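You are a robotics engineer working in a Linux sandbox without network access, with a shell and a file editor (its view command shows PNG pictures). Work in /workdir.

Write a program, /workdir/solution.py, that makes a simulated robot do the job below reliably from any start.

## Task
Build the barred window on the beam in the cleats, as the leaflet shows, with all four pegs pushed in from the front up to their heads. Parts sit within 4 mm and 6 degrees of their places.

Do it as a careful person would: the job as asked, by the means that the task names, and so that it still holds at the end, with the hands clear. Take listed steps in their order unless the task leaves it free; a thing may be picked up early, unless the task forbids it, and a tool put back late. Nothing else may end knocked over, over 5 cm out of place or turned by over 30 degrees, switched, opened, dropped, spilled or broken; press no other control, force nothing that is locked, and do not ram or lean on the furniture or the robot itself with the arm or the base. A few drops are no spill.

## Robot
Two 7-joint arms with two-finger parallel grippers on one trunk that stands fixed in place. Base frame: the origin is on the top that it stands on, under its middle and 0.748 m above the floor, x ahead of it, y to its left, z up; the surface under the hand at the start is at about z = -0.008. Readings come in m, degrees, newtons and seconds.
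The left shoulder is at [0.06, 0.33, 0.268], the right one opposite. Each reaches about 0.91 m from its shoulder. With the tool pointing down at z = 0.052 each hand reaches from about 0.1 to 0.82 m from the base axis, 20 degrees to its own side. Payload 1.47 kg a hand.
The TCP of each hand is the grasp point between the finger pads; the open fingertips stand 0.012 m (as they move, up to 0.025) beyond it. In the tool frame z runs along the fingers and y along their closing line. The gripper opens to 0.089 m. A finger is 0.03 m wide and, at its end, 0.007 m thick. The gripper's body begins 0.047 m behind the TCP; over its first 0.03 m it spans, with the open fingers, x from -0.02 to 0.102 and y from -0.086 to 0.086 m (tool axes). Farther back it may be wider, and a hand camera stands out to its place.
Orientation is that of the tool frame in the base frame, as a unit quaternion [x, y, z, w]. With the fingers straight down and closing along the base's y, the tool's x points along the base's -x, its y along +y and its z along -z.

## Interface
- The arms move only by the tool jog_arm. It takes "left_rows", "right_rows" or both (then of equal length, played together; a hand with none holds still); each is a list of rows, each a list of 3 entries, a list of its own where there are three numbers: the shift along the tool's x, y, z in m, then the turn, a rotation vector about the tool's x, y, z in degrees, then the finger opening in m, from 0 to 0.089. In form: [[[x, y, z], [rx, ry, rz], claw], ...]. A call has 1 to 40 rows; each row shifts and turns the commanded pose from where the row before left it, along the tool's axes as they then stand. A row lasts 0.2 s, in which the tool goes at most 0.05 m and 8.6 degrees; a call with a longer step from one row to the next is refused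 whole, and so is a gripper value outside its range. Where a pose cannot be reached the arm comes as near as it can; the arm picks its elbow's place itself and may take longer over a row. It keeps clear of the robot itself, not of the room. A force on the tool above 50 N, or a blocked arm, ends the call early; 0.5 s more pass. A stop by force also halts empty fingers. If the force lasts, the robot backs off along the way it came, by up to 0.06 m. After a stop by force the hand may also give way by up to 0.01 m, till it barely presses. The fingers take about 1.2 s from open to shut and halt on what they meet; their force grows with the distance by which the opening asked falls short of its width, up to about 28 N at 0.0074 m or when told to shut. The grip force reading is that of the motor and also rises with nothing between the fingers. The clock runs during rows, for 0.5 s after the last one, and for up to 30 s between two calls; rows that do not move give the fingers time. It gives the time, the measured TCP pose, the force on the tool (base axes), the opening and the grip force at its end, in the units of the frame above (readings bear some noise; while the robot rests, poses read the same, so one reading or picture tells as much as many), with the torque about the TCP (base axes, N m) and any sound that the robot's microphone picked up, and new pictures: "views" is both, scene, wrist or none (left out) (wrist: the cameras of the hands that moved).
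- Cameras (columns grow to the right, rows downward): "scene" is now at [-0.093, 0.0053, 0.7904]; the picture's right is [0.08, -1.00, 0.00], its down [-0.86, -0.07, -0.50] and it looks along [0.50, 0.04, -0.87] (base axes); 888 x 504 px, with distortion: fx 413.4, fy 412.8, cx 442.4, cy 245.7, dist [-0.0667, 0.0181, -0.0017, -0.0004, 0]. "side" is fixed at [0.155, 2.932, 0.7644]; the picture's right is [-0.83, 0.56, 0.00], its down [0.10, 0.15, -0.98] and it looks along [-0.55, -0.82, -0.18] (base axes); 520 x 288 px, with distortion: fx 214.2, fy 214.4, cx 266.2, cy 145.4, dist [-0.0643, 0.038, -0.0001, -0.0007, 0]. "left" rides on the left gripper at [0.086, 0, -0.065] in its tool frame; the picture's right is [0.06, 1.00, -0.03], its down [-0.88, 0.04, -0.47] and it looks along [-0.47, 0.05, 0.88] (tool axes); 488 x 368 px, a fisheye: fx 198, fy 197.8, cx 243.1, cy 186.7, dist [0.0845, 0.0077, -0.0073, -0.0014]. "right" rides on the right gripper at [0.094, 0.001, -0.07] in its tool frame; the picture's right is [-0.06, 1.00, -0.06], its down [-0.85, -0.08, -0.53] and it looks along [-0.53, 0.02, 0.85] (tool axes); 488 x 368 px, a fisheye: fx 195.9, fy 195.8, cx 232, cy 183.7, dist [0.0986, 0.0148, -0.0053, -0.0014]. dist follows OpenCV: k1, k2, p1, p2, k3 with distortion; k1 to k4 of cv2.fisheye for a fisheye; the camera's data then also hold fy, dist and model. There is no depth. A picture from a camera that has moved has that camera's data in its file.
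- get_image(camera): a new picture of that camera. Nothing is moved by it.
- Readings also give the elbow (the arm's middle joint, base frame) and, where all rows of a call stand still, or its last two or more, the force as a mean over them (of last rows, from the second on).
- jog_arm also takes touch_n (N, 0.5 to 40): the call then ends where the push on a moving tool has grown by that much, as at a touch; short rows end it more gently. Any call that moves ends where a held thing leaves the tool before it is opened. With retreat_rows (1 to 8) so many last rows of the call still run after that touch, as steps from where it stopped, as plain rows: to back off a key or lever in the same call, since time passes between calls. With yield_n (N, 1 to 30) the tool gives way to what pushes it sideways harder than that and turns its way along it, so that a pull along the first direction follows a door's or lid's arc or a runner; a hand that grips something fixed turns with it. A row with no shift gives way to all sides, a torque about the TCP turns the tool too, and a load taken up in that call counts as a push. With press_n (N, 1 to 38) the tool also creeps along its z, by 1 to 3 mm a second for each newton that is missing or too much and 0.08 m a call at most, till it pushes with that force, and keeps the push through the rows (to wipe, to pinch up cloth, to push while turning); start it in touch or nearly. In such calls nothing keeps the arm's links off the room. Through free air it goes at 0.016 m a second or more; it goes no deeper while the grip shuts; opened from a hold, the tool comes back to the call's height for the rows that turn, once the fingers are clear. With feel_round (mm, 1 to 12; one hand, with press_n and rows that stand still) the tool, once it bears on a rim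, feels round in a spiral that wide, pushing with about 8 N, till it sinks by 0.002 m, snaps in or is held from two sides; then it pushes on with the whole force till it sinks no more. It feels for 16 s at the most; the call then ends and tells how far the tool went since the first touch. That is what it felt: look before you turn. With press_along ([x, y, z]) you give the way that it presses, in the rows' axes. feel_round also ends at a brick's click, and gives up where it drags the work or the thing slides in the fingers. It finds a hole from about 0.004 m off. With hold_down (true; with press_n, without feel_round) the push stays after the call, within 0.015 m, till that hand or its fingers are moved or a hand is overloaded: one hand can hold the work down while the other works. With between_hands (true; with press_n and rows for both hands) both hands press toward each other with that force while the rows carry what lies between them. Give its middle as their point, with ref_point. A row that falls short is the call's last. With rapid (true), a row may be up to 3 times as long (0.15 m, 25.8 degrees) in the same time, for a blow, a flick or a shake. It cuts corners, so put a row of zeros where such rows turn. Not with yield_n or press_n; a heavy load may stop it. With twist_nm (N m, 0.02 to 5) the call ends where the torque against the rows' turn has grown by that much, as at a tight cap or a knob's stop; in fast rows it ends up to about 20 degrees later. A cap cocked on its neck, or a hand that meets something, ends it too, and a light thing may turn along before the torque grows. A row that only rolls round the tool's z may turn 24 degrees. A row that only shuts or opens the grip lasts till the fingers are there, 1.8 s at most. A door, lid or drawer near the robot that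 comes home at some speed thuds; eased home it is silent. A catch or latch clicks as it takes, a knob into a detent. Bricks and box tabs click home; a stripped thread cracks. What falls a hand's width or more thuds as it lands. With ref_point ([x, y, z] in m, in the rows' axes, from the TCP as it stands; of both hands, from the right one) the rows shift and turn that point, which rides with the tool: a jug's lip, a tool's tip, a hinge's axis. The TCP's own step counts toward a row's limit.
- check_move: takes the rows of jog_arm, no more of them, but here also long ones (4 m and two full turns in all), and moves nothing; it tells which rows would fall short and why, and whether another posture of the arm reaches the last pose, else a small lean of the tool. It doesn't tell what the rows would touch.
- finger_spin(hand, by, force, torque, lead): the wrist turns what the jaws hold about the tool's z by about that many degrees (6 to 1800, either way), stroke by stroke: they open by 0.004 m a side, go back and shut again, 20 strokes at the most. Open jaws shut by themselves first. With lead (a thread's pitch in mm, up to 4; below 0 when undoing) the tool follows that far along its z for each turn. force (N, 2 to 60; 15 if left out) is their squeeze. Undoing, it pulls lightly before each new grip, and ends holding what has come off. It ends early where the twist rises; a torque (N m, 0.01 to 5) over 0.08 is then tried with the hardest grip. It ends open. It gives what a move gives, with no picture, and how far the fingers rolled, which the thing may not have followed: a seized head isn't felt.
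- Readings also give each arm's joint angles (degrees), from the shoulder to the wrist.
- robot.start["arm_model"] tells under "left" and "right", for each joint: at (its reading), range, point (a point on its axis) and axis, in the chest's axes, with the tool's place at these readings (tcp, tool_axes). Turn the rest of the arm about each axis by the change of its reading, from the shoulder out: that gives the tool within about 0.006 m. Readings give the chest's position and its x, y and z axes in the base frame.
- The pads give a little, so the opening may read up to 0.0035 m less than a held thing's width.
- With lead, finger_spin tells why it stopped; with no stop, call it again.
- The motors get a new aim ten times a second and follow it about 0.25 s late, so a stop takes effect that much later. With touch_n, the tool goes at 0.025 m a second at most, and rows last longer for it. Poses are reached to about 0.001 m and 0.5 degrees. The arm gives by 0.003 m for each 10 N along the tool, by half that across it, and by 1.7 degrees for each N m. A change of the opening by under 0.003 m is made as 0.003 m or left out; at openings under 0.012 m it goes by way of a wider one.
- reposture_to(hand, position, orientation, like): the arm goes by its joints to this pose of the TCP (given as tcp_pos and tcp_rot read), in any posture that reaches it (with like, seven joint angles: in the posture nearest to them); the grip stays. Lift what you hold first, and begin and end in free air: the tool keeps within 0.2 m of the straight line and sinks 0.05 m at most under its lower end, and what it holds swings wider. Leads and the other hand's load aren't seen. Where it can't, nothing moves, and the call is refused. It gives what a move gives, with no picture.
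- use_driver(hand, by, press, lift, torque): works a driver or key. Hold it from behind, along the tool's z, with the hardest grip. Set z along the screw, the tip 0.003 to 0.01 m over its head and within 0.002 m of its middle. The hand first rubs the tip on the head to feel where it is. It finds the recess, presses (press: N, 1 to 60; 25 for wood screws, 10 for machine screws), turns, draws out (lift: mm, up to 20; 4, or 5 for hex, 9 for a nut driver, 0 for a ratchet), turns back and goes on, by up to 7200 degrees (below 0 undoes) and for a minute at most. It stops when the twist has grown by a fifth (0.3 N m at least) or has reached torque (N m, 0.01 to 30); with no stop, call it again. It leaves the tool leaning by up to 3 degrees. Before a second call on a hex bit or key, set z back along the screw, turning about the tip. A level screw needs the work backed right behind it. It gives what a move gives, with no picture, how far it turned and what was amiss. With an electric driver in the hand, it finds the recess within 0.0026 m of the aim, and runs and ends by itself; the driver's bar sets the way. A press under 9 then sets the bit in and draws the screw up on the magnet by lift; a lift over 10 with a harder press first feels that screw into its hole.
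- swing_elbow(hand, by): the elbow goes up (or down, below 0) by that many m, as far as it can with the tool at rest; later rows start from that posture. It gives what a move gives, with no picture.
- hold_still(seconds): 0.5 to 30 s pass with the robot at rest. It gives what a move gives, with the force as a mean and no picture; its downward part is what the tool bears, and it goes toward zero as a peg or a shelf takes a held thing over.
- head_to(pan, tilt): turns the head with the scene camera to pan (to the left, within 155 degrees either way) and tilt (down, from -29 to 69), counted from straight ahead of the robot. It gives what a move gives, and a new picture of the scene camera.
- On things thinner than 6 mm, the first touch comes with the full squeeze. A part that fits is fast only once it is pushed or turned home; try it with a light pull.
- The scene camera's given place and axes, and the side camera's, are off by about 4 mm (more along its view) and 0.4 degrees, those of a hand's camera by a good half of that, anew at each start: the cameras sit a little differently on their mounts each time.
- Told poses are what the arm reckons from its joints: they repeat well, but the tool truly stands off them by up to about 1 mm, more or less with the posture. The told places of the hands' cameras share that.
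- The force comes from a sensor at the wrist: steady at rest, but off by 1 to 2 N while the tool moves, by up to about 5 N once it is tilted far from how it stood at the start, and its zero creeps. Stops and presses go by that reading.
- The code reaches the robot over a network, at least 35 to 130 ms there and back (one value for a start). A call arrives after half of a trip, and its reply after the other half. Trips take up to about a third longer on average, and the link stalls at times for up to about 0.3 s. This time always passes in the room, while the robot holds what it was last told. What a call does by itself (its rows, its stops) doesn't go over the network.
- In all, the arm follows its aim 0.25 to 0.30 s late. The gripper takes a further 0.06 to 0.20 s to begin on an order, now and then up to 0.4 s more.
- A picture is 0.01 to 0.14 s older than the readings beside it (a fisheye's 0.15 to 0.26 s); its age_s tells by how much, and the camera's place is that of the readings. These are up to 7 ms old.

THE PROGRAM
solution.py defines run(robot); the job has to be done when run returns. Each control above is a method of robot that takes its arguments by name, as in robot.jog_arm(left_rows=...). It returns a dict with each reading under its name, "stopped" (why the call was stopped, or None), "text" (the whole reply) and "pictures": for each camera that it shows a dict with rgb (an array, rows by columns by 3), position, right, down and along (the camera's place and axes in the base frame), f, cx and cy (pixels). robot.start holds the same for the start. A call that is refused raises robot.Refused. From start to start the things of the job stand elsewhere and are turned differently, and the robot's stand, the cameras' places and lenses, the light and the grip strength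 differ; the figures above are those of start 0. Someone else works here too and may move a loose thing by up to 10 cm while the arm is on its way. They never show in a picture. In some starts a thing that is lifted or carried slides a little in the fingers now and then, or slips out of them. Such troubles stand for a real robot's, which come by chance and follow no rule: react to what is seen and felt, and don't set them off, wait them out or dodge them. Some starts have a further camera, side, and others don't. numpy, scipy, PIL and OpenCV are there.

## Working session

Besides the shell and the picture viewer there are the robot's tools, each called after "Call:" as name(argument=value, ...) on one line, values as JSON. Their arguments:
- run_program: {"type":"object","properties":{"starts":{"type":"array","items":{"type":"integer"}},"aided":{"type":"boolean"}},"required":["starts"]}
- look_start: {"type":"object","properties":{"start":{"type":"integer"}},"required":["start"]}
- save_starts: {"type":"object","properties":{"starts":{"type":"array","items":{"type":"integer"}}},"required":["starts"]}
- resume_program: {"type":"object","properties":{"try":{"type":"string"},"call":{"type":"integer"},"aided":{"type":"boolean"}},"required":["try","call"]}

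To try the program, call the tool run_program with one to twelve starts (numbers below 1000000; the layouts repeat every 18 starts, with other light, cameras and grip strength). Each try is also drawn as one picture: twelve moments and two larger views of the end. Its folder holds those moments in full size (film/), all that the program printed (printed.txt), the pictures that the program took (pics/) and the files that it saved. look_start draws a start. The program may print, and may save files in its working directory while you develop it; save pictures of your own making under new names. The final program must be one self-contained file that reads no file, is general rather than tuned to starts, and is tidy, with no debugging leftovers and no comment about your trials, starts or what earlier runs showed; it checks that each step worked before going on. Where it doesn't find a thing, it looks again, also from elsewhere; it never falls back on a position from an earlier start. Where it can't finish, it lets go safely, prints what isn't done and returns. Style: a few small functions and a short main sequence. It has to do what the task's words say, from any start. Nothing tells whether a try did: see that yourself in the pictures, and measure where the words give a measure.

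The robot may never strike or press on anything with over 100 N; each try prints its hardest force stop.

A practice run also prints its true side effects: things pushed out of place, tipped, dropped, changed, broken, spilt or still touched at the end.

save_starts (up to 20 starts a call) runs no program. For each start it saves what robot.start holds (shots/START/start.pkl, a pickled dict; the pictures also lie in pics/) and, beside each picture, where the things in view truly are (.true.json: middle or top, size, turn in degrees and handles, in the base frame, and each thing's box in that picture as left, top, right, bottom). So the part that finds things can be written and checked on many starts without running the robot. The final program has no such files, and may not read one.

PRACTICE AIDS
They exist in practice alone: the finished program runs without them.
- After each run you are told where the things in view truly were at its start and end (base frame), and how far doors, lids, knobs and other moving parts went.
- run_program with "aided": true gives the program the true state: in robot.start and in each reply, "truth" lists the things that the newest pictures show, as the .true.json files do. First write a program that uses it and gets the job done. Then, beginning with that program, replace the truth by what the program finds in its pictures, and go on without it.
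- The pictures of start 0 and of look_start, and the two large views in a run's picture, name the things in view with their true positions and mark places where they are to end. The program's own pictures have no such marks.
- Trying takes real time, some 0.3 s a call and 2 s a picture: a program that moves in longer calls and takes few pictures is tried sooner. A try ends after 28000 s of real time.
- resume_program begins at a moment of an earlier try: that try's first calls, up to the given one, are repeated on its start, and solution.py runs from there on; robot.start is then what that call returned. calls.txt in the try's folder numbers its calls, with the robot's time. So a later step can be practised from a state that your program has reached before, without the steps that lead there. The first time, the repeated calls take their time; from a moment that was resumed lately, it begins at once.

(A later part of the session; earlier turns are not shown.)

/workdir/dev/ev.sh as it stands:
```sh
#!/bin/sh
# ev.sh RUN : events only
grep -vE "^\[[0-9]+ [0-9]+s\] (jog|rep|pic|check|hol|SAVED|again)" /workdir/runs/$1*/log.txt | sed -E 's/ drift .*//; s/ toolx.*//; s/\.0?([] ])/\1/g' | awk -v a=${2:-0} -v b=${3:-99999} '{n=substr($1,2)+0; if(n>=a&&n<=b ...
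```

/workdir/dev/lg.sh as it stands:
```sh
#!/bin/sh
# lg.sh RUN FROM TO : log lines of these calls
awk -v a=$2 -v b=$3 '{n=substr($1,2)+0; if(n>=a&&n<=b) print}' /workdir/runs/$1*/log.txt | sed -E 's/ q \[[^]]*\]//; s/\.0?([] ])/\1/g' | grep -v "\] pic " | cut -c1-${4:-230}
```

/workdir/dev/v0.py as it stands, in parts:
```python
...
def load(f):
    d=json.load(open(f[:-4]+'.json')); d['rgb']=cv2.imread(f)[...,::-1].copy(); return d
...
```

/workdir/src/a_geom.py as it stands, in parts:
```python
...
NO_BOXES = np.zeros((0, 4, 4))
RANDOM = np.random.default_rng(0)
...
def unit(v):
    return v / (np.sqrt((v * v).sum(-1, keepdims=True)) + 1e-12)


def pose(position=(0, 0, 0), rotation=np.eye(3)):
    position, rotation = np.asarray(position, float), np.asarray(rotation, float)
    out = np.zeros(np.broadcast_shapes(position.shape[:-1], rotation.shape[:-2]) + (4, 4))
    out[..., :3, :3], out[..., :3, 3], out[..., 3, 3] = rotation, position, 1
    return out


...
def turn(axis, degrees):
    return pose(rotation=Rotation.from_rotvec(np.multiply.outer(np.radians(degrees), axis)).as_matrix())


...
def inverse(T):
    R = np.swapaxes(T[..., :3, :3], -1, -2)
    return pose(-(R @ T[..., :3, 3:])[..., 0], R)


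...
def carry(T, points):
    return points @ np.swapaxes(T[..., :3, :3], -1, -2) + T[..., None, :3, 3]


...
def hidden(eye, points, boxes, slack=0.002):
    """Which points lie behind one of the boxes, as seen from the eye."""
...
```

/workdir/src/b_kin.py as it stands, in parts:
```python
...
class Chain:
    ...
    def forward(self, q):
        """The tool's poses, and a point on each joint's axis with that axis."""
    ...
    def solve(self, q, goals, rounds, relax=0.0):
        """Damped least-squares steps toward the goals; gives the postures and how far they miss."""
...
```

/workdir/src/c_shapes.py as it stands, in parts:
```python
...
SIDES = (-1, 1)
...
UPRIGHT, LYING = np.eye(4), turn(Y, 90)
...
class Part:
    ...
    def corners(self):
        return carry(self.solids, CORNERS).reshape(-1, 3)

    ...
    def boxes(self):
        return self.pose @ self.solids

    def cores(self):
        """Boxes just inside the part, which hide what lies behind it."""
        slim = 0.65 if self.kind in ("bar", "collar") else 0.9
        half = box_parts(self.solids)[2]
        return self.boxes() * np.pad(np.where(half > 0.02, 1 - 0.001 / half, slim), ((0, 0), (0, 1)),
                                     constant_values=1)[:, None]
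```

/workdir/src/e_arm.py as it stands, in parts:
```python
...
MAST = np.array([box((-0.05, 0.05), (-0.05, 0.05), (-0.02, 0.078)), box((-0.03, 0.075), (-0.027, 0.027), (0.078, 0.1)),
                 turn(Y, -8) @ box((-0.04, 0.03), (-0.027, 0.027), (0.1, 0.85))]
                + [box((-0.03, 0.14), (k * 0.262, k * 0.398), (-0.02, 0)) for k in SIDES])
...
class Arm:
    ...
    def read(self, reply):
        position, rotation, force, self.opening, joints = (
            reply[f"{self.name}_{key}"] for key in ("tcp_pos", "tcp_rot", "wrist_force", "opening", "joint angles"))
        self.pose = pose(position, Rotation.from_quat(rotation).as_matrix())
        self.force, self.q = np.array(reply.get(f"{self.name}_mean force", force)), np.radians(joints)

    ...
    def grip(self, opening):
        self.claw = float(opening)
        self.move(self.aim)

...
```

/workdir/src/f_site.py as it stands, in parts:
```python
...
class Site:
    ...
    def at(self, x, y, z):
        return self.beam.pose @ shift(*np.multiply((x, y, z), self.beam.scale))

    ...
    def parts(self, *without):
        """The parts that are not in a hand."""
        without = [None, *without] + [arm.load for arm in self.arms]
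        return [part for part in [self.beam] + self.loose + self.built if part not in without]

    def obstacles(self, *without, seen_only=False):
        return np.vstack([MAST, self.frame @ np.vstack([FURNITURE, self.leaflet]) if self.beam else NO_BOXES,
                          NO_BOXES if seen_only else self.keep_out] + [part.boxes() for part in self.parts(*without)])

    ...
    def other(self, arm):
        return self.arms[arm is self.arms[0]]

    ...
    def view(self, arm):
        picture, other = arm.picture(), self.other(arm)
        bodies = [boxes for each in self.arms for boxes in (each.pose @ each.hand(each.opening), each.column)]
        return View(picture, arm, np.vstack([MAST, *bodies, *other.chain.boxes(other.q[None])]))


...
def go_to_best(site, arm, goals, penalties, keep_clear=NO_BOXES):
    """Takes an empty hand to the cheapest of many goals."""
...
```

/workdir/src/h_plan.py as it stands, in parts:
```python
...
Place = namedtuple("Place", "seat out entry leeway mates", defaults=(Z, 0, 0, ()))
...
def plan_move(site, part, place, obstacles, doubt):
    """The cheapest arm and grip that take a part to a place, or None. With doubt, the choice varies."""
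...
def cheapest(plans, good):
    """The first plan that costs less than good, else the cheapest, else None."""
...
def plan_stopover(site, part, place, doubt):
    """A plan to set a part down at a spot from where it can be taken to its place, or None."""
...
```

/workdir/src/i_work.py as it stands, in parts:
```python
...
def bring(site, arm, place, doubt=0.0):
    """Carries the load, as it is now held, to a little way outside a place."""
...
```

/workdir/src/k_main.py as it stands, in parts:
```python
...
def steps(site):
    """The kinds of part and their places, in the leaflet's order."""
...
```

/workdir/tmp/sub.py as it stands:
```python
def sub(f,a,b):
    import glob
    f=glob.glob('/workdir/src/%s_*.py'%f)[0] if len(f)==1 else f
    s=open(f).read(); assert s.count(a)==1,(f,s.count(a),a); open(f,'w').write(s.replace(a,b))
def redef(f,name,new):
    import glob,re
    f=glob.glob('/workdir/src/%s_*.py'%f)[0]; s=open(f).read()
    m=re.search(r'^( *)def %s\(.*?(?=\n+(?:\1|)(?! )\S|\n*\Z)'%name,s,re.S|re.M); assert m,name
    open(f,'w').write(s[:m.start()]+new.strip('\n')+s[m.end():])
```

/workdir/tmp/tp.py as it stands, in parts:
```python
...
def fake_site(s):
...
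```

```bash
cd /workdir && dev/lg.sh 014_start30 102 112 400; dev/ev.sh 014_start2 | tail -n +14 | grep -vE "CHECK"
```

```text
[102 182s] jog left 1 p [253.2 44.2 253.7] t0 e [0.3 -0 0.4] [-0.3 -0.1 0.3] F [0.1 -0.1 0.2] M [0.02 0.02 -0] w 61.6
[103 187s] jog left 23 {'touch_n': 6} p [252.6 44.6 163.3] t0 e [-0.4 0.4 -0] [-0 -0.1 0.1] F [0.1 -0 0.2] M [0 0.01 -0] w 61.6
[104 189s] jog left 1 p [252.7 44.6 163.6] t0 e [-0.3 0.4 0.3] [-0.1 -0.2 0.1] F [0.1 -0 0.6] M [0 0.01 -0] w 48.7
[105 191s] jog left 8 p [252.6 44.4 253.3] t0 e [-0.4 0.2 -0] [-0.1 -0.2 0.1] F [0.2 0.2 -1.4] M [-0.03 0.04 -0.01] w 48.7
[107 194s] jog left 20 p [44.5 66.6 325.5] t0 e [205.5 67 90.4] [0 0.2 -56.2] F [-0.1 -0.2 -0.2] M [0.03 -0.03 -0] w 11.5 stopped in row 9 (left hand): the held thing left the tool; the commanded pose is now the measured one ['heard: thud']
[107 194s] TROUBLE the arm was stopped on its way
[108 195s] jog left 1 p [44.5 66.7 325.6] t0 e [0 0.1 0.1] [-0 0.1 0] F [0 0.1 -0] M [-0.01 -0.01 -0.01] w 0.0
[110 196s] jog left 1 p [44.6 66.8 325.6] t0 e [0.1 0.2 0.1] [-0 0.1 0] F [0 -0 0.1] M [-0 0 -0.01] w 0.0
[111 198s] rep left 0 p [-534.5 171.1 368.9] t0 e [-0.2 -0.5 0.2] [-0.1 -0.1 -0.2] F [0.1 -0 0.1] M [0.01 0.03 -0.01] w 0.0
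[75 102s] PLAN top beam right cost 2 from [-0.009 0.087 0.018] to [0.555 0.108 0.01] tilts 0 0
[79 141s] take top beam 0.59 [0.1 -1.5 0.1] 0.1
[91 165s] PLAN post right cost 1.9 from [0.282 0.207 0.015] to [-0.153 0 0.107] tilts 40 45
[95 171s] take post 0.85 [-0.9 -0.3 -0] 0.0
[111 197s] sight post 0.79 [] dhold [-0.5 -0.2 0.1] [0.9 -0 1]
[114 199s] sight post 0.75 [] dhold [-0.2 0.2 0.4] [0.1 0.3 -0]
[116 206s] to go 0.6
[119 211s] PLAN post right cost 2 from [0.45 -0.108 0.013] to [0.153 0 0.107] tilts 4 90
[131 225s] take post 0.83 [0 1.4 -0] 0.1
[136 240s] TROUBLE the fingers missed a post
[150 256s] locate post 0.78 [-0.9162 0.4007 -0.0033 0.4495 -0.1712 0.0075]
[150 256s] PLAN post right cost 2.2 from [0.45 -0.171 0.007] to [0.153 0 0.107] tilts 15 75
[154 266s] take post 0.82 [-0.3 0.4 -0] 0.1
[167 290s] sight post 0.82 [] dhold [3.6 0.1 -0.2] [-0.4 -0.1 0.1]
[170 292s] sight post 0.79 [] dhold [0 0.2 0.3] [-0.2 0.2 -0.1]
[172 300s] to go 0.5
[175 303s] PLAN bar left cost 0.6 from [-0.292 -0 0.093] to [0.1 0 0.107] tilts 0 0
[184 320s] take bar 0.64 [1.2 0.1 -0.1] 0.3
[194 339s] sight bar 0.78 [] dhold [0.7 0.3 -1.1] [-0.6 -0.5 -0.1]
[197 341s] sight bar 0.82 [] dhold [0.5 -0.1 0.1] [0 -0 -0.1]
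[199 347s] to go 0.7
[202 351s] PLAN bar left cost 0.3 from [-0.291 -0.06 0.093] to [0.06 0 0.107] tilts 1 0
[208 361s] take bar 0.57 [0.4 -0.2 -0] 0.2
[214 373s] TROUBLE the arm was stopped on its way
[230 392s] locate bar 0.87 [0.217 0.9762 -0.0007 -0.2432 0.026 0.0054]
[230 392s] PLAN bar left cost 0.5 from [-0.292 0.06 0.091] to [0.06 0 0.107] tilts 0 0
[242 413s] take bar 0.6 [0 0.6 -0] 0.0
[252 432s] sight bar 0.8 [] dhold [2 1 -1.6] [-0.1 -0.3 -0]
[255 435s] sight bar 0.72 [] dhold [1.7 0.3 -1.3] [-0.4 -0.1 0]
[257 439s] to go 21.6
[259 451s] to go 0.7
[262 455s] PLAN bar left cost 0.3 from [-0.357 -0 0.093] to [0.02 0 0.107] tilts 0 0
[268 468s] take bar 0.5 [0.9 0.3 -0.1] 0.3
[278 487s] sight bar 0.77 [] dhold [1.2 1.1 -0.8] [-0.1 -0.5 -0.1]
[281 489s] sight bar 0.77 [] dhold [1.9 0.2 -1.4] [-0.3 -0 -0]
[283 494s] to go 22.7
[285 513s] to go 21.6
[289 526s] PLAN bar left cost 0.4 from [-0.357 -0.061 0.093] to [-0.02 0 0.107] tilts 0 0
[295 540s] take bar 0.54 [0.7 -0.1 -0.1] 0.0
[305 559s] sight bar 0.8 [] dhold [1.8 0.3 -0.7] [-0.2 -0.4 -0.1]
[308 562s] sight bar 0.78 [] dhold [0.7 0.3 -0.3] [-0.2 -0.2 -0]
[310 568s] to go 1.0
[313 572s] PLAN bar left cost 0.2 from [-0.358 0.061 0.092] to [-0.06 0 0.107] tilts 1 0
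[319 587s] take bar 0.56 [-0.1 0.1 0] 0.2
[329 607s] sight bar 0.79 [] dhold [2.9 0.4 -0.9] [-0.6 0.4 -0]
[332 609s] sight bar 0.69 [] dhold [2.2 0.5 -1.8] [-0.7 0.6 -0]
[335 612s] sight bar 0.66 [] dhold [0.1 0.1 0.1] [-0.3 0.7 -0]
[337 616s] to go 22.1
[339 635s] to go 20.8
[345 656s] sight bar 0.74 [] dhold [-2.3 -0.9 -0.4] [1.2 -3.3 0]
[348 658s] sight bar 0.66 [] dhold [3.1 1.9 4] [-0.6 0.9 0.1]
[351 661s] sight bar 0.74 [] dhold [38.2 1.5 29] [0.2 -1 0.3]
[358 670s] sight bar 0.39 [] dhold [4.1 -1 19.1] [0.4 -22.9 -0.5]
[362 674s] sight bar 0.49 [] dhold [-30.4 -2.1 -24.2] [0.5 13.3 -0.3]
[366 680s] sight bar 0.74 [] dhold [-20.8 0.7 -26.9] [-0.1 9.9 -0]
[366 680s] TROUBLE a bar would not go in
[372 695s] PLAN bar left cost 0.6 from [-0.059 0.071 0.088] to [-0.06 0 0.107] tilts 0 0
[378 707s] take bar 0.61 [1.7 0.3 0.1] 0.2
[388 725s] sight bar 0.79 [] dhold [1.1 1.3 -1.3] [0.4 -0.4 -0]
[391 728s] sight bar 0.73 [] dhold [1 0.2 0.2] [-0.4 0.1 0]
[393 734s] to go -0.6
[396 738s] PLAN bar right cost 3.9 from [-0.243 0.026 0.005] to [-0.1 0 0.107] tilts 0 90
[408 762s] take bar 0.7 [0.1 1.1 0] 0.2
[424 786s] sight bar 0.83 [] dhold [-0.3 0.5 0.1] [-0 -0.3 0.2]
[427 789s] sight bar 0.76 [] dhold [-1.1 -0.3 -0.6] [-0 0.2 0.1]
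[429 795s] to go 0.2
[432 799s] PLAN collar left cost 1.7 from [0.187 -0.178 0.012] to [-0.1 -0 0.057] tilts 18 15
[438 822s] take collar 0.45 [1.1 1.3 -0.1] 0.1
[448 842s] sight collar 0.61 [] dhold [-0.5 0.6 0.4] [0.5 -2.5 0.2]
[451 844s] sight collar 0.63 [] dhold [-2.8 -0.3 2] [0.1 0.8 0.1]
[454 846s] sight collar 0.66 [] dhold [1.4 0.1 -0.7] [0.1 -0.7 0]
[456 852s] to go 72.7
[458 870s] to go 72.8
[468 902s] sight collar 0.64 [] dhold [4.4 1.3 -2.4] [0.9 -2.6 0.4]
[471 904s] sight collar 0.62 [] dhold [-1.5 -0.6 1.3] [1.5 0.4 0.6]
[474 907s] sight collar 0.6 [] dhold [2 0.6 -1] [-0.2 -1.5 -0]
[476 912s] to go 70.4
[478 931s] to go 70.4
[484 952s] sight collar 0.62 [] dhold [-0.2 -0.3 0.1] [-0.3 0 -0.1]
[487 955s] sight collar 0.63 [] dhold [-2.8 0.5 0.1] [1.4 4.3 0.6]
[490 957s] sight collar 0.61 [] dhold [0.6 0 1.7] [-0.1 -3.8 -0]
[492 962s] to go 61.8
[494 982s] to go 61.7
[507 1014s] sight collar 0.71 [] dhold [0.8 -1.2 -1.5] [-3 0.2 -1.3]
[510 1016s] sight collar 0.55 [] dhold [-9.5 -0.2 3.1] [-0.6 6.2 -0.2]
[521 1032s] sight collar 0.62 [] dhold [11 0.5 -3.5] [-0.2 -6 0.1]
[521 1032s] TROUBLE a collar would not go in
[532 1055s] PLAN collar left cost 1.5 from [-0 -0.161 0.013] to [-0.1 -0 0.057] tilts 0 0
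[544 1074s] take collar 0.57 [1.5 -0.1 -0.2] 0.1
[560 1096s] sight collar 0.64 [] dhold [0.9 1.2 0.2] [1 -1.7 0]
[563 1098s] sight collar 0.57 [] dhold [-2.5 -0.2 1.8] [0.3 1.4 0.1]
[565 1103s] to go 91.8
[567 1122s] to go 82.5
[577 1153s] sight collar 0.75 [] dhold [7.7 -0.6 4.2] [-0.2 -26.7 -0.2]
[581 1158s] sight collar 0.63 [] dhold [0.7 -0.3 -0.7] [-0.8 0.5 -0.4]
[584 1161s] sight collar 0.63 [] dhold [2 -0.9 -2.4] [-1.1 -0.3 -0.7]
[586 1166s] to go 52.6
[588 1185s] to go 52.7
[594 1206s] sight collar 0.61 [] dhold [4.6 2.6 -2.5] [1.6 -1.1 1.1]
[597 1209s] sight collar 0.56 [] dhold [0.9 0.6 -0.7] [0.8 -0.6 0.6]
[601 1213s] sight collar 0.55 [] dhold [-2 -1.3 1.3] [-1.1 1.1 -0.7]
[604 1216s] sight collar 0.54 [] dhold [-1.2 -1 0] [0.1 -0.6 -0.1]
[606 1227s] to go 0.3
[609 1230s] PLAN collar right cost 1.5 from [0.364 0.008 0.021] to [0.1 0 0.057] tilts 1 0
[621 1252s] take collar 0.59 [-0.4 0.3 -0.2] 0.2
[634 1274s] sight collar 0.66 [] dhold [-0.6 0.9 -0.1] [0.2 -0.2 -0.1]
[637 1276s] sight collar 0.7 [] dhold [0.2 -0.2 -0.1] [-0.3 -0.4 -0.1]
[640 1290s] to go -1.7
[643 1294s] PLAN strap right cost 1.6 from [0.14 0.151 0.015] to [0 0 0.081] tilts 1 0
[652 1312s] take strap 0.83 [-0.3 0.1 0.2] 0.1
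[668 1335s] sight strap 0.81 [] dhold [0 2 -0.4] [0.3 0.1 0.2]
[671 1338s] sight strap 0.77 [] dhold [-0.3 -0.7 0.7] [-1 -0 -0.1]
[673 1350s] to go 0.8
[676 1354s] PLAN collar right cost 1.8 from [0.228 -0.049 0.021] to [-0.1 0 0.104] tilts 30 30
[688 1371s] take collar 0.67 [-0.5 -0.6 -0.1] 0.4
[704 1392s] sight collar 0.69 [] dhold [0.6 0.3 -0.1] [-0.7 -0.2 -0.4]
[707 1395s] sight collar 0.67 [] dhold [0.1 -0.2 -0.6] [0.2 0.8 0.1]
[710 1407s] to go 0.6
[713 1410s] PLAN collar right cost 1.1 from [0.387 -0.05 0.021] to [0.1 0 0.104] tilts 0 0
[722 1426s] take collar 0.58 [-0.9 0.8 -0.2] 0.1
[726 1434s] TROUBLE the arm was stopped on its way
[744 1457s] locate collar 0.74 [0.1141 -0.9934 -0.0152 0.4016 -0.0195 0.0072]
[744 1457s] PLAN collar right cost 3.2 from [0.402 -0.019 0.007] to [0.1 0 0.104] tilts 22 75
[748 1469s] take collar 0.68 [-0.9 -0 -0.1] 0.1
[761 1490s] sight collar 0.62 [] dhold [0.6 0.5 -1.5] [0 1.2 -0.5]
[764 1492s] sight collar 0.72 [] dhold [-0.2 -0.2 -0.2] [0.2 0 -0.2]
[767 1505s] to go -0.1
[770 1509s] PLAN strap left cost 1.2 from [-0.14 0.155 0.016] to [0 0 0.127] tilts 1 0
[776 1520s] take strap 0.85 [-0.7 -0 -0.2] 0.0
[780 1528s] TROUBLE the arm was stopped on its way
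[795 1550s] locate strap 0.79 [-0.0013 -0.0018 1 -0.1391 0.1561 0.0154]
[795 1550s] PLAN strap right cost 1.6 from [-0.139 0.156 0.015] to [0 0 0.127] tilts 0 0
[804 1563s] take strap 0.88 [-0 -0.3 0.2] 0.1
[810 1575s] TROUBLE the arm was stopped on its way
[829 1596s] locate strap 0.74 [-0.0013 0.0259 0.9997 -0.0069 0.1174 0.0023]
[829 1596s] TROUBLE no strap can be gripped
[829 1596s] TROUBLE no strap can be gripped
[829 1596s] TROUBLE no strap can be gripped
[829 1596s] TROUBLE no strap can be gripped
[829 1596s] Traceback (most recent call last): File "solution.py", line 1491, in run try: _run(spy) ~~~~^^^^^ File "solution.py", 
```

```bash
cd /workdir && cat dev/show.py dev/lib.py; python dev/show.py 1.3 2 runs/014_start30/t_0140.pkl runs/014_start30/t_0199.pkl
```

```text
# show.py scale cols dumps...
exec(open('/workdir/dev/lib.py').read())
ims=[]
for f in sys.argv[3:]:
    views,parts,allp,tools=load_dump(f)
    ims+=[overlay(v,parts,float(sys.argv[1])) for v in views]
sheet(ims,int(sys.argv[2]))
import glob,pickle,time,types,sys,os
exec(compile(''.join(open(f).read() for f in sorted(glob.glob('/workdir/src/*.py'))),'SRC','exec'))
sys.path.insert(0,'/workdir/dev')
import truth as TR
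np.set_printoptions(precision=4,suppress=True,linewidth=200)
def mkviews(dumps,arms=None):
    arms=arms or {n:types.SimpleNamespace(name=n,camera_error=np.zeros(6)) for n in ('left','right')}
    return [View(d['picture'],arms[d['arm']],d['hands']) for d in dumps],arms
def load_survey(d):
    D=pickle.load(open(d+'/survey.pkl','rb')); far,arms=mkviews(D['views']); close,_=mkviews(D['close'],arms)
    beam=Part('beam',*D['beam'])
    fit([(beam,beam.pose,spread(8,(0,0,2)))],far,reaches=(5,4,3,2),calibrate=True)
    sup=fit([(beam,beam.pose,spread(8,(0,0,2)))],far+close,reaches=(6,4,3,2,1.5,1.5),calibrate=True)
    return far,close,arms,beam,sup[0]
COL={'beam':(0,255,0),'top beam':(0,255,255),'post':(255,255,0),'bar':(0,0,255),'collar':(255,0,255),'strap':(255,128,0),'peg':(0,0,255)}
def overlay(v,parts,k=2,boxes=(),gamma=0.8,label=''):
    im=cv2.resize((255*(v.picture['rgb'][...,::-1]/255.)**gamma).astype(np.uint8),None,fx=k,fy=k,interpolation=cv2.INTER_CUBIC)
    cores=np.vstack([p.cores() for p in parts]) if parts else NO_BOXES
    for p in parts:
        pts=v.match(p,v.eye,cores,1.5)[0]
        for u in v.project(pts)[0]: cv2.circle(im,tuple(np.rint(((u+0.5)*k-0.5)*8).astype(int)),8,COL[p.kind],-1,cv2.LINE_AA,3)
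    for b in boxes:
        e=block_edges(np.eye(4))[:,:3]; uv,ins=v.project(carry(b,e))
        for u in uv[ins]: im[int((u[1]+.5)*k),int((u[0]+.5)*k)]=(255,255,255)
    im=cv2.rotate(im,cv2.ROTATE_180); cv2.putText(im,'%s %s %s'%(v.picture.get('n',''),v.arm.name,label),(5,18),0,0.6,(0,255,255),2); return im
def sheet(ims,cols,out='/workdir/tmp/m.png'):
    ims=list(ims)
    while len(ims)%cols: ims.append(ims[0]*0)
    cv2.imwrite(out,np.vstack([np.hstack(ims[i:i+cols]) for i in range(0,len(ims),cols)]))
def load_dump(f):
    D=pickle.load(open(f,'rb'))
    for d in D['views']: d['picture']['rgb']=cv2.imdecode(d['picture']['rgb'],1)
    views,arms=mkviews(D['views'])
    for v,d in zip(views,D['views']): v.arm.camera_error=d['err']
    mk=lambda l:[Part(k,np.array(p),s) for k,p,s in l]
    return views,mk(D['parts']),mk(D['all']),D['tools']
log=note=dump=logplan=lambda *a,**k:None
```

View /workdir/tmp/m.png

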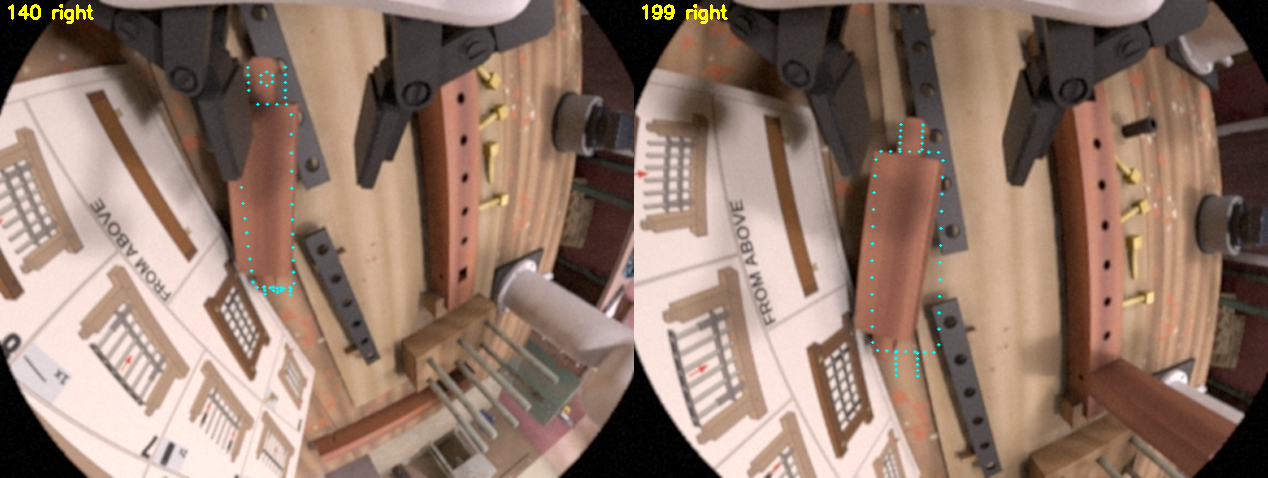

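```bash
cd /workdir && ls runs/014_start2/v_0{255,281,335,454}.pkl; python dev/show.py 1.25 2 runs/014_start2/v_0281.pkl runs/014_start2/v_0454.pkl; grep -E "left the tool" -B3 runs/014_start2/log.txt | sed -E 's/ q \[[^]]*\]//; s/\.0?([] ])/\1/g; s/ M \[[^]]*\]//' | cut -c1-200; dev/lg.sh 014_start2 132 136
```

```text
runs/014_start2/v_0255.pkl
runs/014_start2/v_0281.pkl
runs/014_start2/v_0335.pkl
runs/014_start2/v_0454.pkl
[210 367s] jog left 23 {'touch_n': 6} p [-290.1 -58.3 160.1] t1 e [1.5 1.8 1.3] [-0.1 0.1 0.1] F [-0.1 -0.2 0.6] w 24.0
[211 369s] jog left 1 p [-290.4 -58.7 159.7] t0 e [1.1 1.4 0.9] [-0.4 0.3 0.1] F [-0.8 -2.3 0.8] w 10.8
[212 371s] jog left 8 p [-290.6 -58.2 249.2] t1 e [1 2 0.4] [-0.1 0.1 0.1] F [0 -0.3 -1.3] w 10.8
[214 373s] jog left 17 p [-145.6 -26.9 424.5] t0 e [-206.1 -28.6 199.5] [0.9 -0.3 -7.7] F [0.3 -0.4 0.4] w 0 stopped in row 7 (left hand): the held thing left the tool; the commanded pose is now the m
--
[723 1427s] jog right 1 p [386.7 -51.4 112.6] t0 e [1.3 -0.9 1.2] [0 -0.1 -0] F [0.3 -0.2 0.1] w 31.6
[724 1431s] jog right 16 {'touch_n': 6} p [386.9 -52 52.5] t0 e [1.5 -1.5 1.1] [0 -0.1 -0] F [0.5 -0.2 0.3] w 31.6
[725 1432s] jog right 1 p [386.8 -51.6 53.9] t0 e [1.4 -1 2.5] [0 -0.1 -0] F [0 -0.3 0.9] w 18.8
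[726 1434s] jog right 6 p [386.6 -51.7 105.4] t0 e [-0.1 -0.2 -8.5] [0.1 -0.2 -0] F [0.2 -0.1 0.6] w 0 stopped in row 6 (right hand): the held thing left the tool; the commanded pose is now the measur
--
[777 1521s] jog left 1 p [-139.2 154.6 94.4] t1 e [0.5 -0.3 -0.2] [-0 -0.1 0] F [-1 -0.9 1.1] w 36.4
[778 1525s] jog left 16 {'touch_n': 6} p [-139.3 155.6 35.4] t1 e [0.4 0.7 0.8] [-0 -0.1 0] F [-1.1 -0.5 0.9] w 36.4
[779 1527s] jog left 1 p [-139.5 155.5 35] t1 e [0.1 0.6 0.4] [-0.1 0 0] F [-1 -0.8 1] w 23.2
[780 1528s] jog left 6 p [-139.2 156 79.9] t1 e [0.5 1.1 -14.7] [-0 -0.1 0] F [-1.2 -1.1 1] w 0 stopped in row 5 (left hand): the held thing left the tool; the commanded pose is now the measured one
--
[806 1568s] jog right 16 {'touch_n': 6} p [-139 155.8 38.4] t0 e [-0.2 -0.2 0.7] [-0 0.2 0.1] F [0.4 -0.2 0.4] w 36.0
[807 1570s] jog right 1 p [-139 155.8 38.5] t0 e [-0.2 -0.2 0.8] [-0 0.2 0.1] F [0.5 -0.1 0.7] w 23.2
[808 1572s] jog right 6 p [-138.4 155.2 98.9] t0 e [0.4 -0.8 1.2] [-0 0.2 0.1] F [0.4 -0.2 -1.5] w 23.2
[810 1575s] jog right 16 p [0.3 -0.7 302.2] t0 e [0.4 -0.5 49.1] [-0 0.2 -0.3] F [0.5 -0.8 0.5] w 0 stopped in row 13 (right hand): the held thing left the tool; the commanded pose is now the measured
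[132 226s] jog right 1 p [500.3 -110.7 106.6] t4 e [-0.2 -0.1 -0.1] [-0.2 -0.2 -0.1] F [-0.5 0.2 0.1] M [-0.03 -0.05 -0] w 59.6
[133 232s] jog right 23 {'touch_n': 6} p [500.5 -110.5 17] t4 e [0.1 0.1 0.3] [-0 -0.2 -0.1] F [-0.2 0.3 0.2] M [-0.03 -0.03 0.01] w 59.6
[134 234s] jog right 1 p [500.5 -110.6 17] t4 e [0 -0 0.3] [-0 -0.2 -0.1] F [-0.2 0.1 0.2] M [-0.03 -0 -0] w 0.0
[135 235s] jog right 1 p [500.8 -110.9 16.9] t4 e [0.4 -0.3 0.2] [-0 -0 -0.3] F [-0.2 0.3 0.3] M [-0.06 -0.02 0.01] w 59.6
[136 240s] jog right 19 {'touch_n': 10} p [500.1 -110.8 106.5] t4 e [-0.3 -0.1 -0.2] [-0 -0 -0.3] F [-0.3 0.5 -0] M [-0.07 -0.01 -0] w 59.6
[136 240s] TROUBLE the fingers missed a post
```

View /workdir/tmp/m.png

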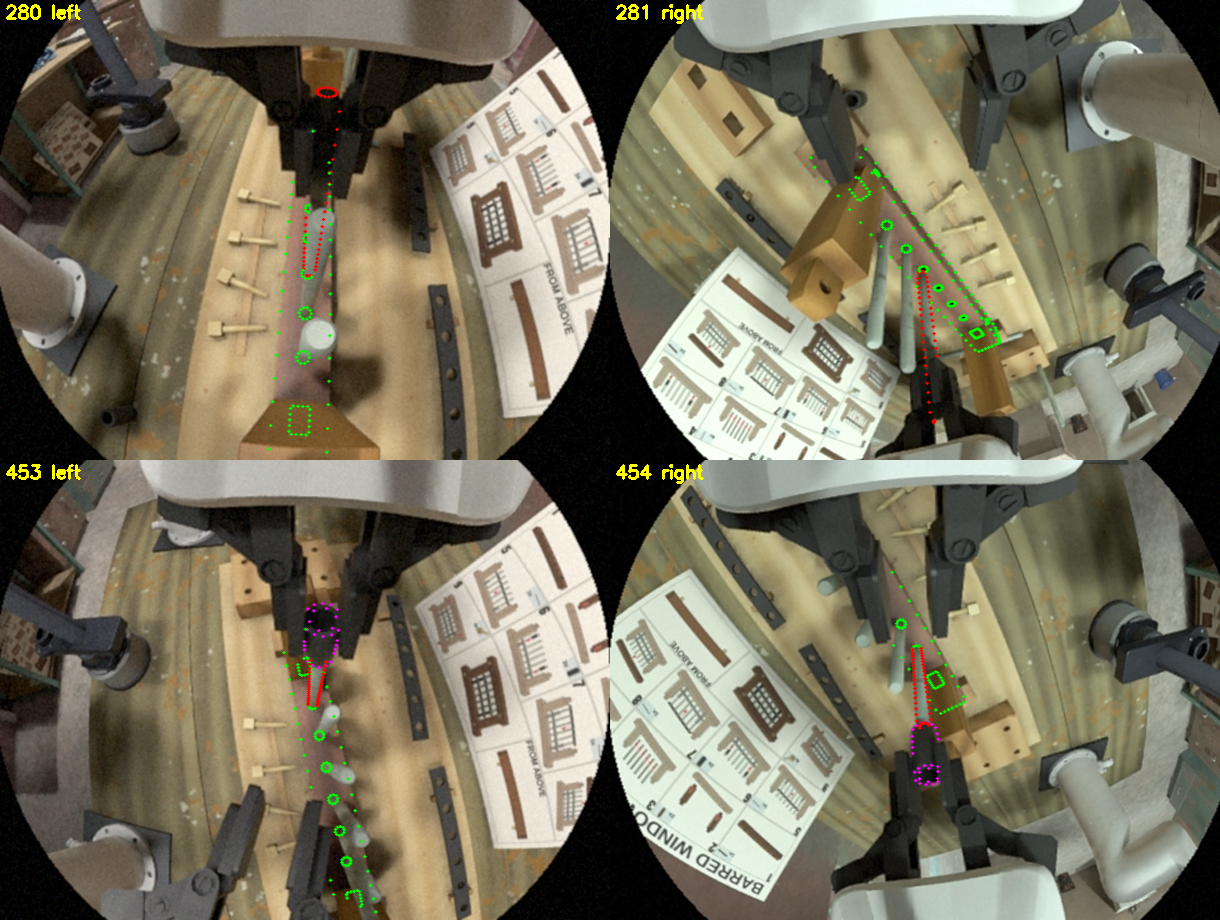

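```bash
cd /workdir && cat tmp/tr.py; cat > tmp/t1.py <<'E'
exec(open('/workdir/tmp/tp.py').read().split("if __name__")[0])
site=fake_site(0); c=site.arms[0].chain
print(np.degrees([c.low,c.high])); T,P,A=c.forward(np.zeros((1,7))); print(P[0]-c.shoulder,A[0].round(2),T[0].round(3))
for s in range(18):
    site=fake_site(s); W=inverse(site.beam.pose)
    print(s,round(site.beam.scale,3),*[carry(W,a.chain.shoulder[None])[0,:2].round(3) for a in site.arms], 'mast',W[:2,3].round(3), 'top y %.3f'%(W@[p for p in site.loose if p.kind=='top beam'][0].pose)[1,3])
E
OMP_NUM_THREADS=1 python tmp/t1.py
```

```text
import sys; a=sys.argv[1:]; __name__='x'
exec(open('/workdir/tmp/tp.py').read())
for s in range(18):
  site=fake_site(s); sc=site.beam.scale; out='%2d'%s
  if s==0: print(np.degrees([site.arms[0].chain.low,site.arms[0].chain.high]).round())
  for x in (-POST_X,POST_X):
    for tilt,rel in ((20,0.021),(12,0.036)):
      out+=' | '
      for arm in site.arms:
        g=site.at(x,-0.033,0.024)@shift(y=-rel)@turn(Z,90)@turn(Y,180-tilt)@shift(z=-0.024)
        q,st=arm.chain.postures(g[None]); k=st[0].argmin(); q=q[0,k]
        h=clearance((g@arm.hand(0.024))[None],np.vstack([MAST,arm.column,site.other(arm).column]),0.099)[0]
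        l=clearance(arm.chain.boxes(q[None]),np.vstack([MAST,site.other(arm).column]),0.099)[0]
        out+='%s %3.1f h%3.0f l%3.0f '%(arm.name[0],st.min(),h*1000,l*1000)
  print(out)
print((inverse(site.beam.pose)@g)[:3])
[[-175. -116. -175.   -3. -175.  -95. -175.]
 [ 175.  118.  175.  181.  175.  178.  175.]]
[[ 0.      0.      0.    ]
 [-0.      0.      0.    ]
 [ 0.     -0.      0.293 ]
 [ 0.0525 -0.0001  0.2931]
 [-0.025   0.      0.6356]
 [-0.025   0.      0.6356]
 [-0.1009  0.0001  0.7326]] [[ 0.  0. -1.]
 [ 0.  1.  0.]
 [-0.  0. -1.]
 [ 0.  1. -0.]
 [ 0. -0. -1.]
 [ 0.  1. -0.]
 [ 0. -0. -1.]] [[-1.    -0.    -0.    -0.041]
 [ 0.    -1.     0.     0.33 ]
 [-0.     0.     1.     1.15 ]
 [ 0.     0.     0.     1.   ]]
0 0.929 [-0.302 -0.201] [ 0.352 -0.289] mast [ 0.017 -0.304] top y 0.081
1 0.961 [-0.168 -0.214] [ 0.492 -0.225] mast [ 0.161 -0.28 ] top y 0.098
2 0.924 [-0.552 -0.168] [ 0.087 -0.332] mast [-0.247 -0.308] top y 0.087
3 0.959 [-0.311 -0.206] [ 0.337 -0.335] mast [ 0.001 -0.329] top y 0.091
4 0.937 [-0.184 -0.282] [ 0.47  -0.189] mast [ 0.152 -0.295] top y 0.086
5 0.954 [-0.548 -0.161] [ 0.091 -0.324] mast [-0.243 -0.301] top y 0.090
6 0.973 [-0.04  -0.338] [0.512 0.024] mast [ 0.269 -0.207] top y 0.091
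7 0.968 [-0.459 -0.29 ] [ 0.198 -0.222] mast [-0.125 -0.315] top y 0.096
8 0.985 [-0.113 -0.276] [ 0.547 -0.26 ] mast [ 0.219 -0.328] top y 0.098
9 0.995 [-0.621 -0.148] [ 0.021 -0.301] mast [-0.314 -0.283] top y 0.095
10 0.988 [-0.329 -0.321] [ 0.321 -0.206] mast [ 0.007 -0.322] top y 0.089
11 0.993 [-0.638 -0.171] [ 0.008 -0.304] mast [-0.327 -0.296] top y 0.094
12 0.976 [-0.339 -0.199] [ 0.307 -0.336] mast [-0.028 -0.326] top y 0.099
13 0.946 [-0.242 -0.306] [ 0.414 -0.238] mast [ 0.092 -0.331] top y 0.077
14 0.929 [-0.258 -0.199] [ 0.397 -0.284] mast [ 0.062 -0.301] top y 0.092
15 0.944 [-0.234 -0.329] [ 0.417 -0.219] mast [ 0.102 -0.333] top y 0.081
16 0.976 [-0.695 -0.123] [-0.051 -0.27 ] mast [-0.387 -0.255] top y 0.096
17 0.934 [-0.068 -0.269] [ 0.59  -0.217] mast [ 0.266 -0.303] top y 0.077
```

```bash
cd /workdir && python - <<'E'
exec(open('/workdir/tmp/sub.py').read())
redef('f','aim_camera','''
def aim_camera(site, arm, target, distance, sights, keep_clear=NO_BOXES):
    """Takes a hand camera to where it sees a point from about that far, along one of the lines of sight."""
    yaw, tilt, aside, factor = RANDOM.uniform((0, -90, -0.8, 0), (360, 45, 0.8, 1), (12000, 4)).T
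    turned, gaze = turn(Z, yaw) @ turn(Y, 180 - tilt), turn(Y, -20)[:3, 2]
    eyes = target - distance * (1 + 1.4 * factor[:, None] ** 2) * carry(turned, unit(gaze + aside[:, None, None] * Y))[:, 0]
    goals = np.vstack([arm.aim[None], pose(eyes) @ turned @ pose(-arm.mount[:3, 3])])
    rays = target - (goals @ arm.mount)[:, :3, 3]
    screens = np.vstack([MAST, arm.column, site.other(arm).boxes()] + [part.cores() for part in site.parts()])
    penalties = (1.5 * np.abs(np.linalg.norm(rays, axis=1) / distance - 1) + 4 * (1 - unit(rays) @ unit(sights).T).min(1)
                 + ((unit(rays)[:, None] @ goals[:, :3, :3])[:, 0] - gaze) ** 2 @ (6, 2.5, 4)
                 + 2 * hidden(target, target - rays, screens))
    penalties[0] -= 0.3
    tried = np.r_[0, np.argsort(penalties - 0.7 * RANDOM.gumbel(size=len(goals)))[:900]]
    go_to_best(site, arm, goals[tried], penalties[tried], keep_clear)
''')
redef('f','look_at','''
def look_at(site, arm, target, distance, sight):
    """A list with a view of a point along a line of sight in the window's axes; empty if the arm can't get there."""
    with suppress(NoWay):
        aim_camera(site, arm, target, distance, [sight] @ (site.beam.pose if site.beam else UPRIGHT)[:3, :3].T)
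        return [site.view(arm)]
    return []
''')
redef('i','watch','''
def watch(site, arm, place, posture):
    """Takes the other hand's camera to where it sees the load meet its place, across the first camera's view."""
    leading = (arm.load.corners @ place.seat[:3, :3].T @ place.out).min()
    mouth = place.seat[:3, 3] + (place.entry + leading) * place.out
    across = np.cross(place.out, mouth - (arm.aim @ arm.mount)[:3, 3])
    aim_camera(site, site.other(arm), mouth, 0.17 + 0.4 * arm.load.corners[:, 0].max(), np.outer(SIDES, across),
               arm.boxes(posture[None]))
''')
E
cat > tmp/fake.py <<'E'
# a kinematic stand-in for the robot: arms jump to their goals
exec(open('/workdir/tmp/tp.py').read().split("if __name__")[0])
def _travel(site,arm,goal,q): arm.aim=arm.pose=goal; arm.q=q
travel=_travel
E
cat > tmp/t2.py <<'E'
exec(open('/workdir/tmp/fake.py').read())
for s in map(int,sys.argv[1:]):
    site=fake_site(s); out='%d:'%s; t=time.time()
    tb=[p for p in site.loose if p.kind=='top beam'][0]; tb.pose=plan_stopover(site,tb,Place(site.at(0,0,0.21),Z,0.03),0).place.seat
    for kind,place in steps(site):
        c=[p for p in site.loose if p.kind==kind]
        if not c: continue
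        b=cheapest((plan_move(site,p,place,site.obstacles(p),0) for p in c),2.5); p=b.part if b else c[0]
        if b:
            arm=b.arm; o=site.other(arm); arm.load=p; arm.hold=inverse(b.give); arm.opening=b.grip.width; arm.q=b.q_give
            try:
                q=bring(site,arm,place); arm.q=arm.chain.solve(q[None],arm.aim,5)[0][0]; watch(site,arm,place,q)
                mouth=place.seat[:3,3]+(place.entry+(p.corners@place.seat[:3,:3].T@place.out).min())*place.out
                n=unit(np.cross(place.out,mouth-(arm.aim@arm.mount)[:3,3])); r=mouth-(o.aim@o.mount)[:3,3]
                out+=' %s %.0f/%.0f'%(kind[0],10*abs(unit(r)@n),100*np.linalg.norm(r))
            except NoWay: out+=' %s NO'%kind[0]
            arm.load=None
        else: out+=' %s --'%kind[0]
        site.loose.remove(p); p.pose=place.seat; site.built.append(p)
    print(out,'%.0fs'%(time.time()-t),flush=True)
E
export OMP_NUM_THREADS=1; python tmp/t2.py 0 1 2 6 & python tmp/t2.py 9 13 16 17; wait
```

```text
0: p 7/19 p 6/20 b 9/23 b 9/21 b 9/20 b 8/25 b 9/25 b 9/26 c 6/18 c 8/18 s 9/24 c 9/27 c 8/25 s 8/26 t 9/26 9s
9: p 9/22 p 6/24 b 8/25 b 6/17 b 6/19 b 6/17 b 8/22 b 8/27 c 9/17 c 8/17 s 8/32 c 7/18 c 8/21 s 9/23 t 8/25 23s
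1: p 9/22 p 3/50 b 9/21 b 9/21 b 8/23 b 9/21 b 8/22 b 8/24 c 9/25 c 9/21 s 9/24 c 8/27 c 9/19 s 7/22 t 7/21 19s
13: p 9/20 p 9/24 b 9/25 b 9/21 b 9/22 b 9/22 b 9/23 b 8/24 c 8/25 c 8/19 s 9/26 c 7/20 c 9/22 s 7/22 t 8/21 7s
16: p 9/24 p 5/23 b 4/20 b 7/21 b 9/19 b 7/23 b 6/25 b 5/21 c 9/21 c 6/18 s 7/22 c 7/18 c 5/19 s 8/22 t 7/26 11s
2: p 9/25 p 7/22 b 6/20 b 6/18 b 6/17 b 8/25 b 9/23 b 9/23 c 8/18 c 6/18 s 8/22 c 9/22 c 8/19 s 9/26 t 9/26 17s
17: p 9/24 p 9/21 b 9/21 b 9/22 b 9/21 b 8/21 b 8/23 b 7/25 c 9/29 c 9/24 s 9/27 c 7/17 c 8/24 s 9/25 t 7/26 13s
6: p 9/20 p 9/21 b 9/21 b 9/20 b 9/21 b 9/20 b 9/24 b 9/19 c 9/20 c 9/25 s 8/26 c 7/19 c 9/18 s 9/26 t 9/26 28s
```

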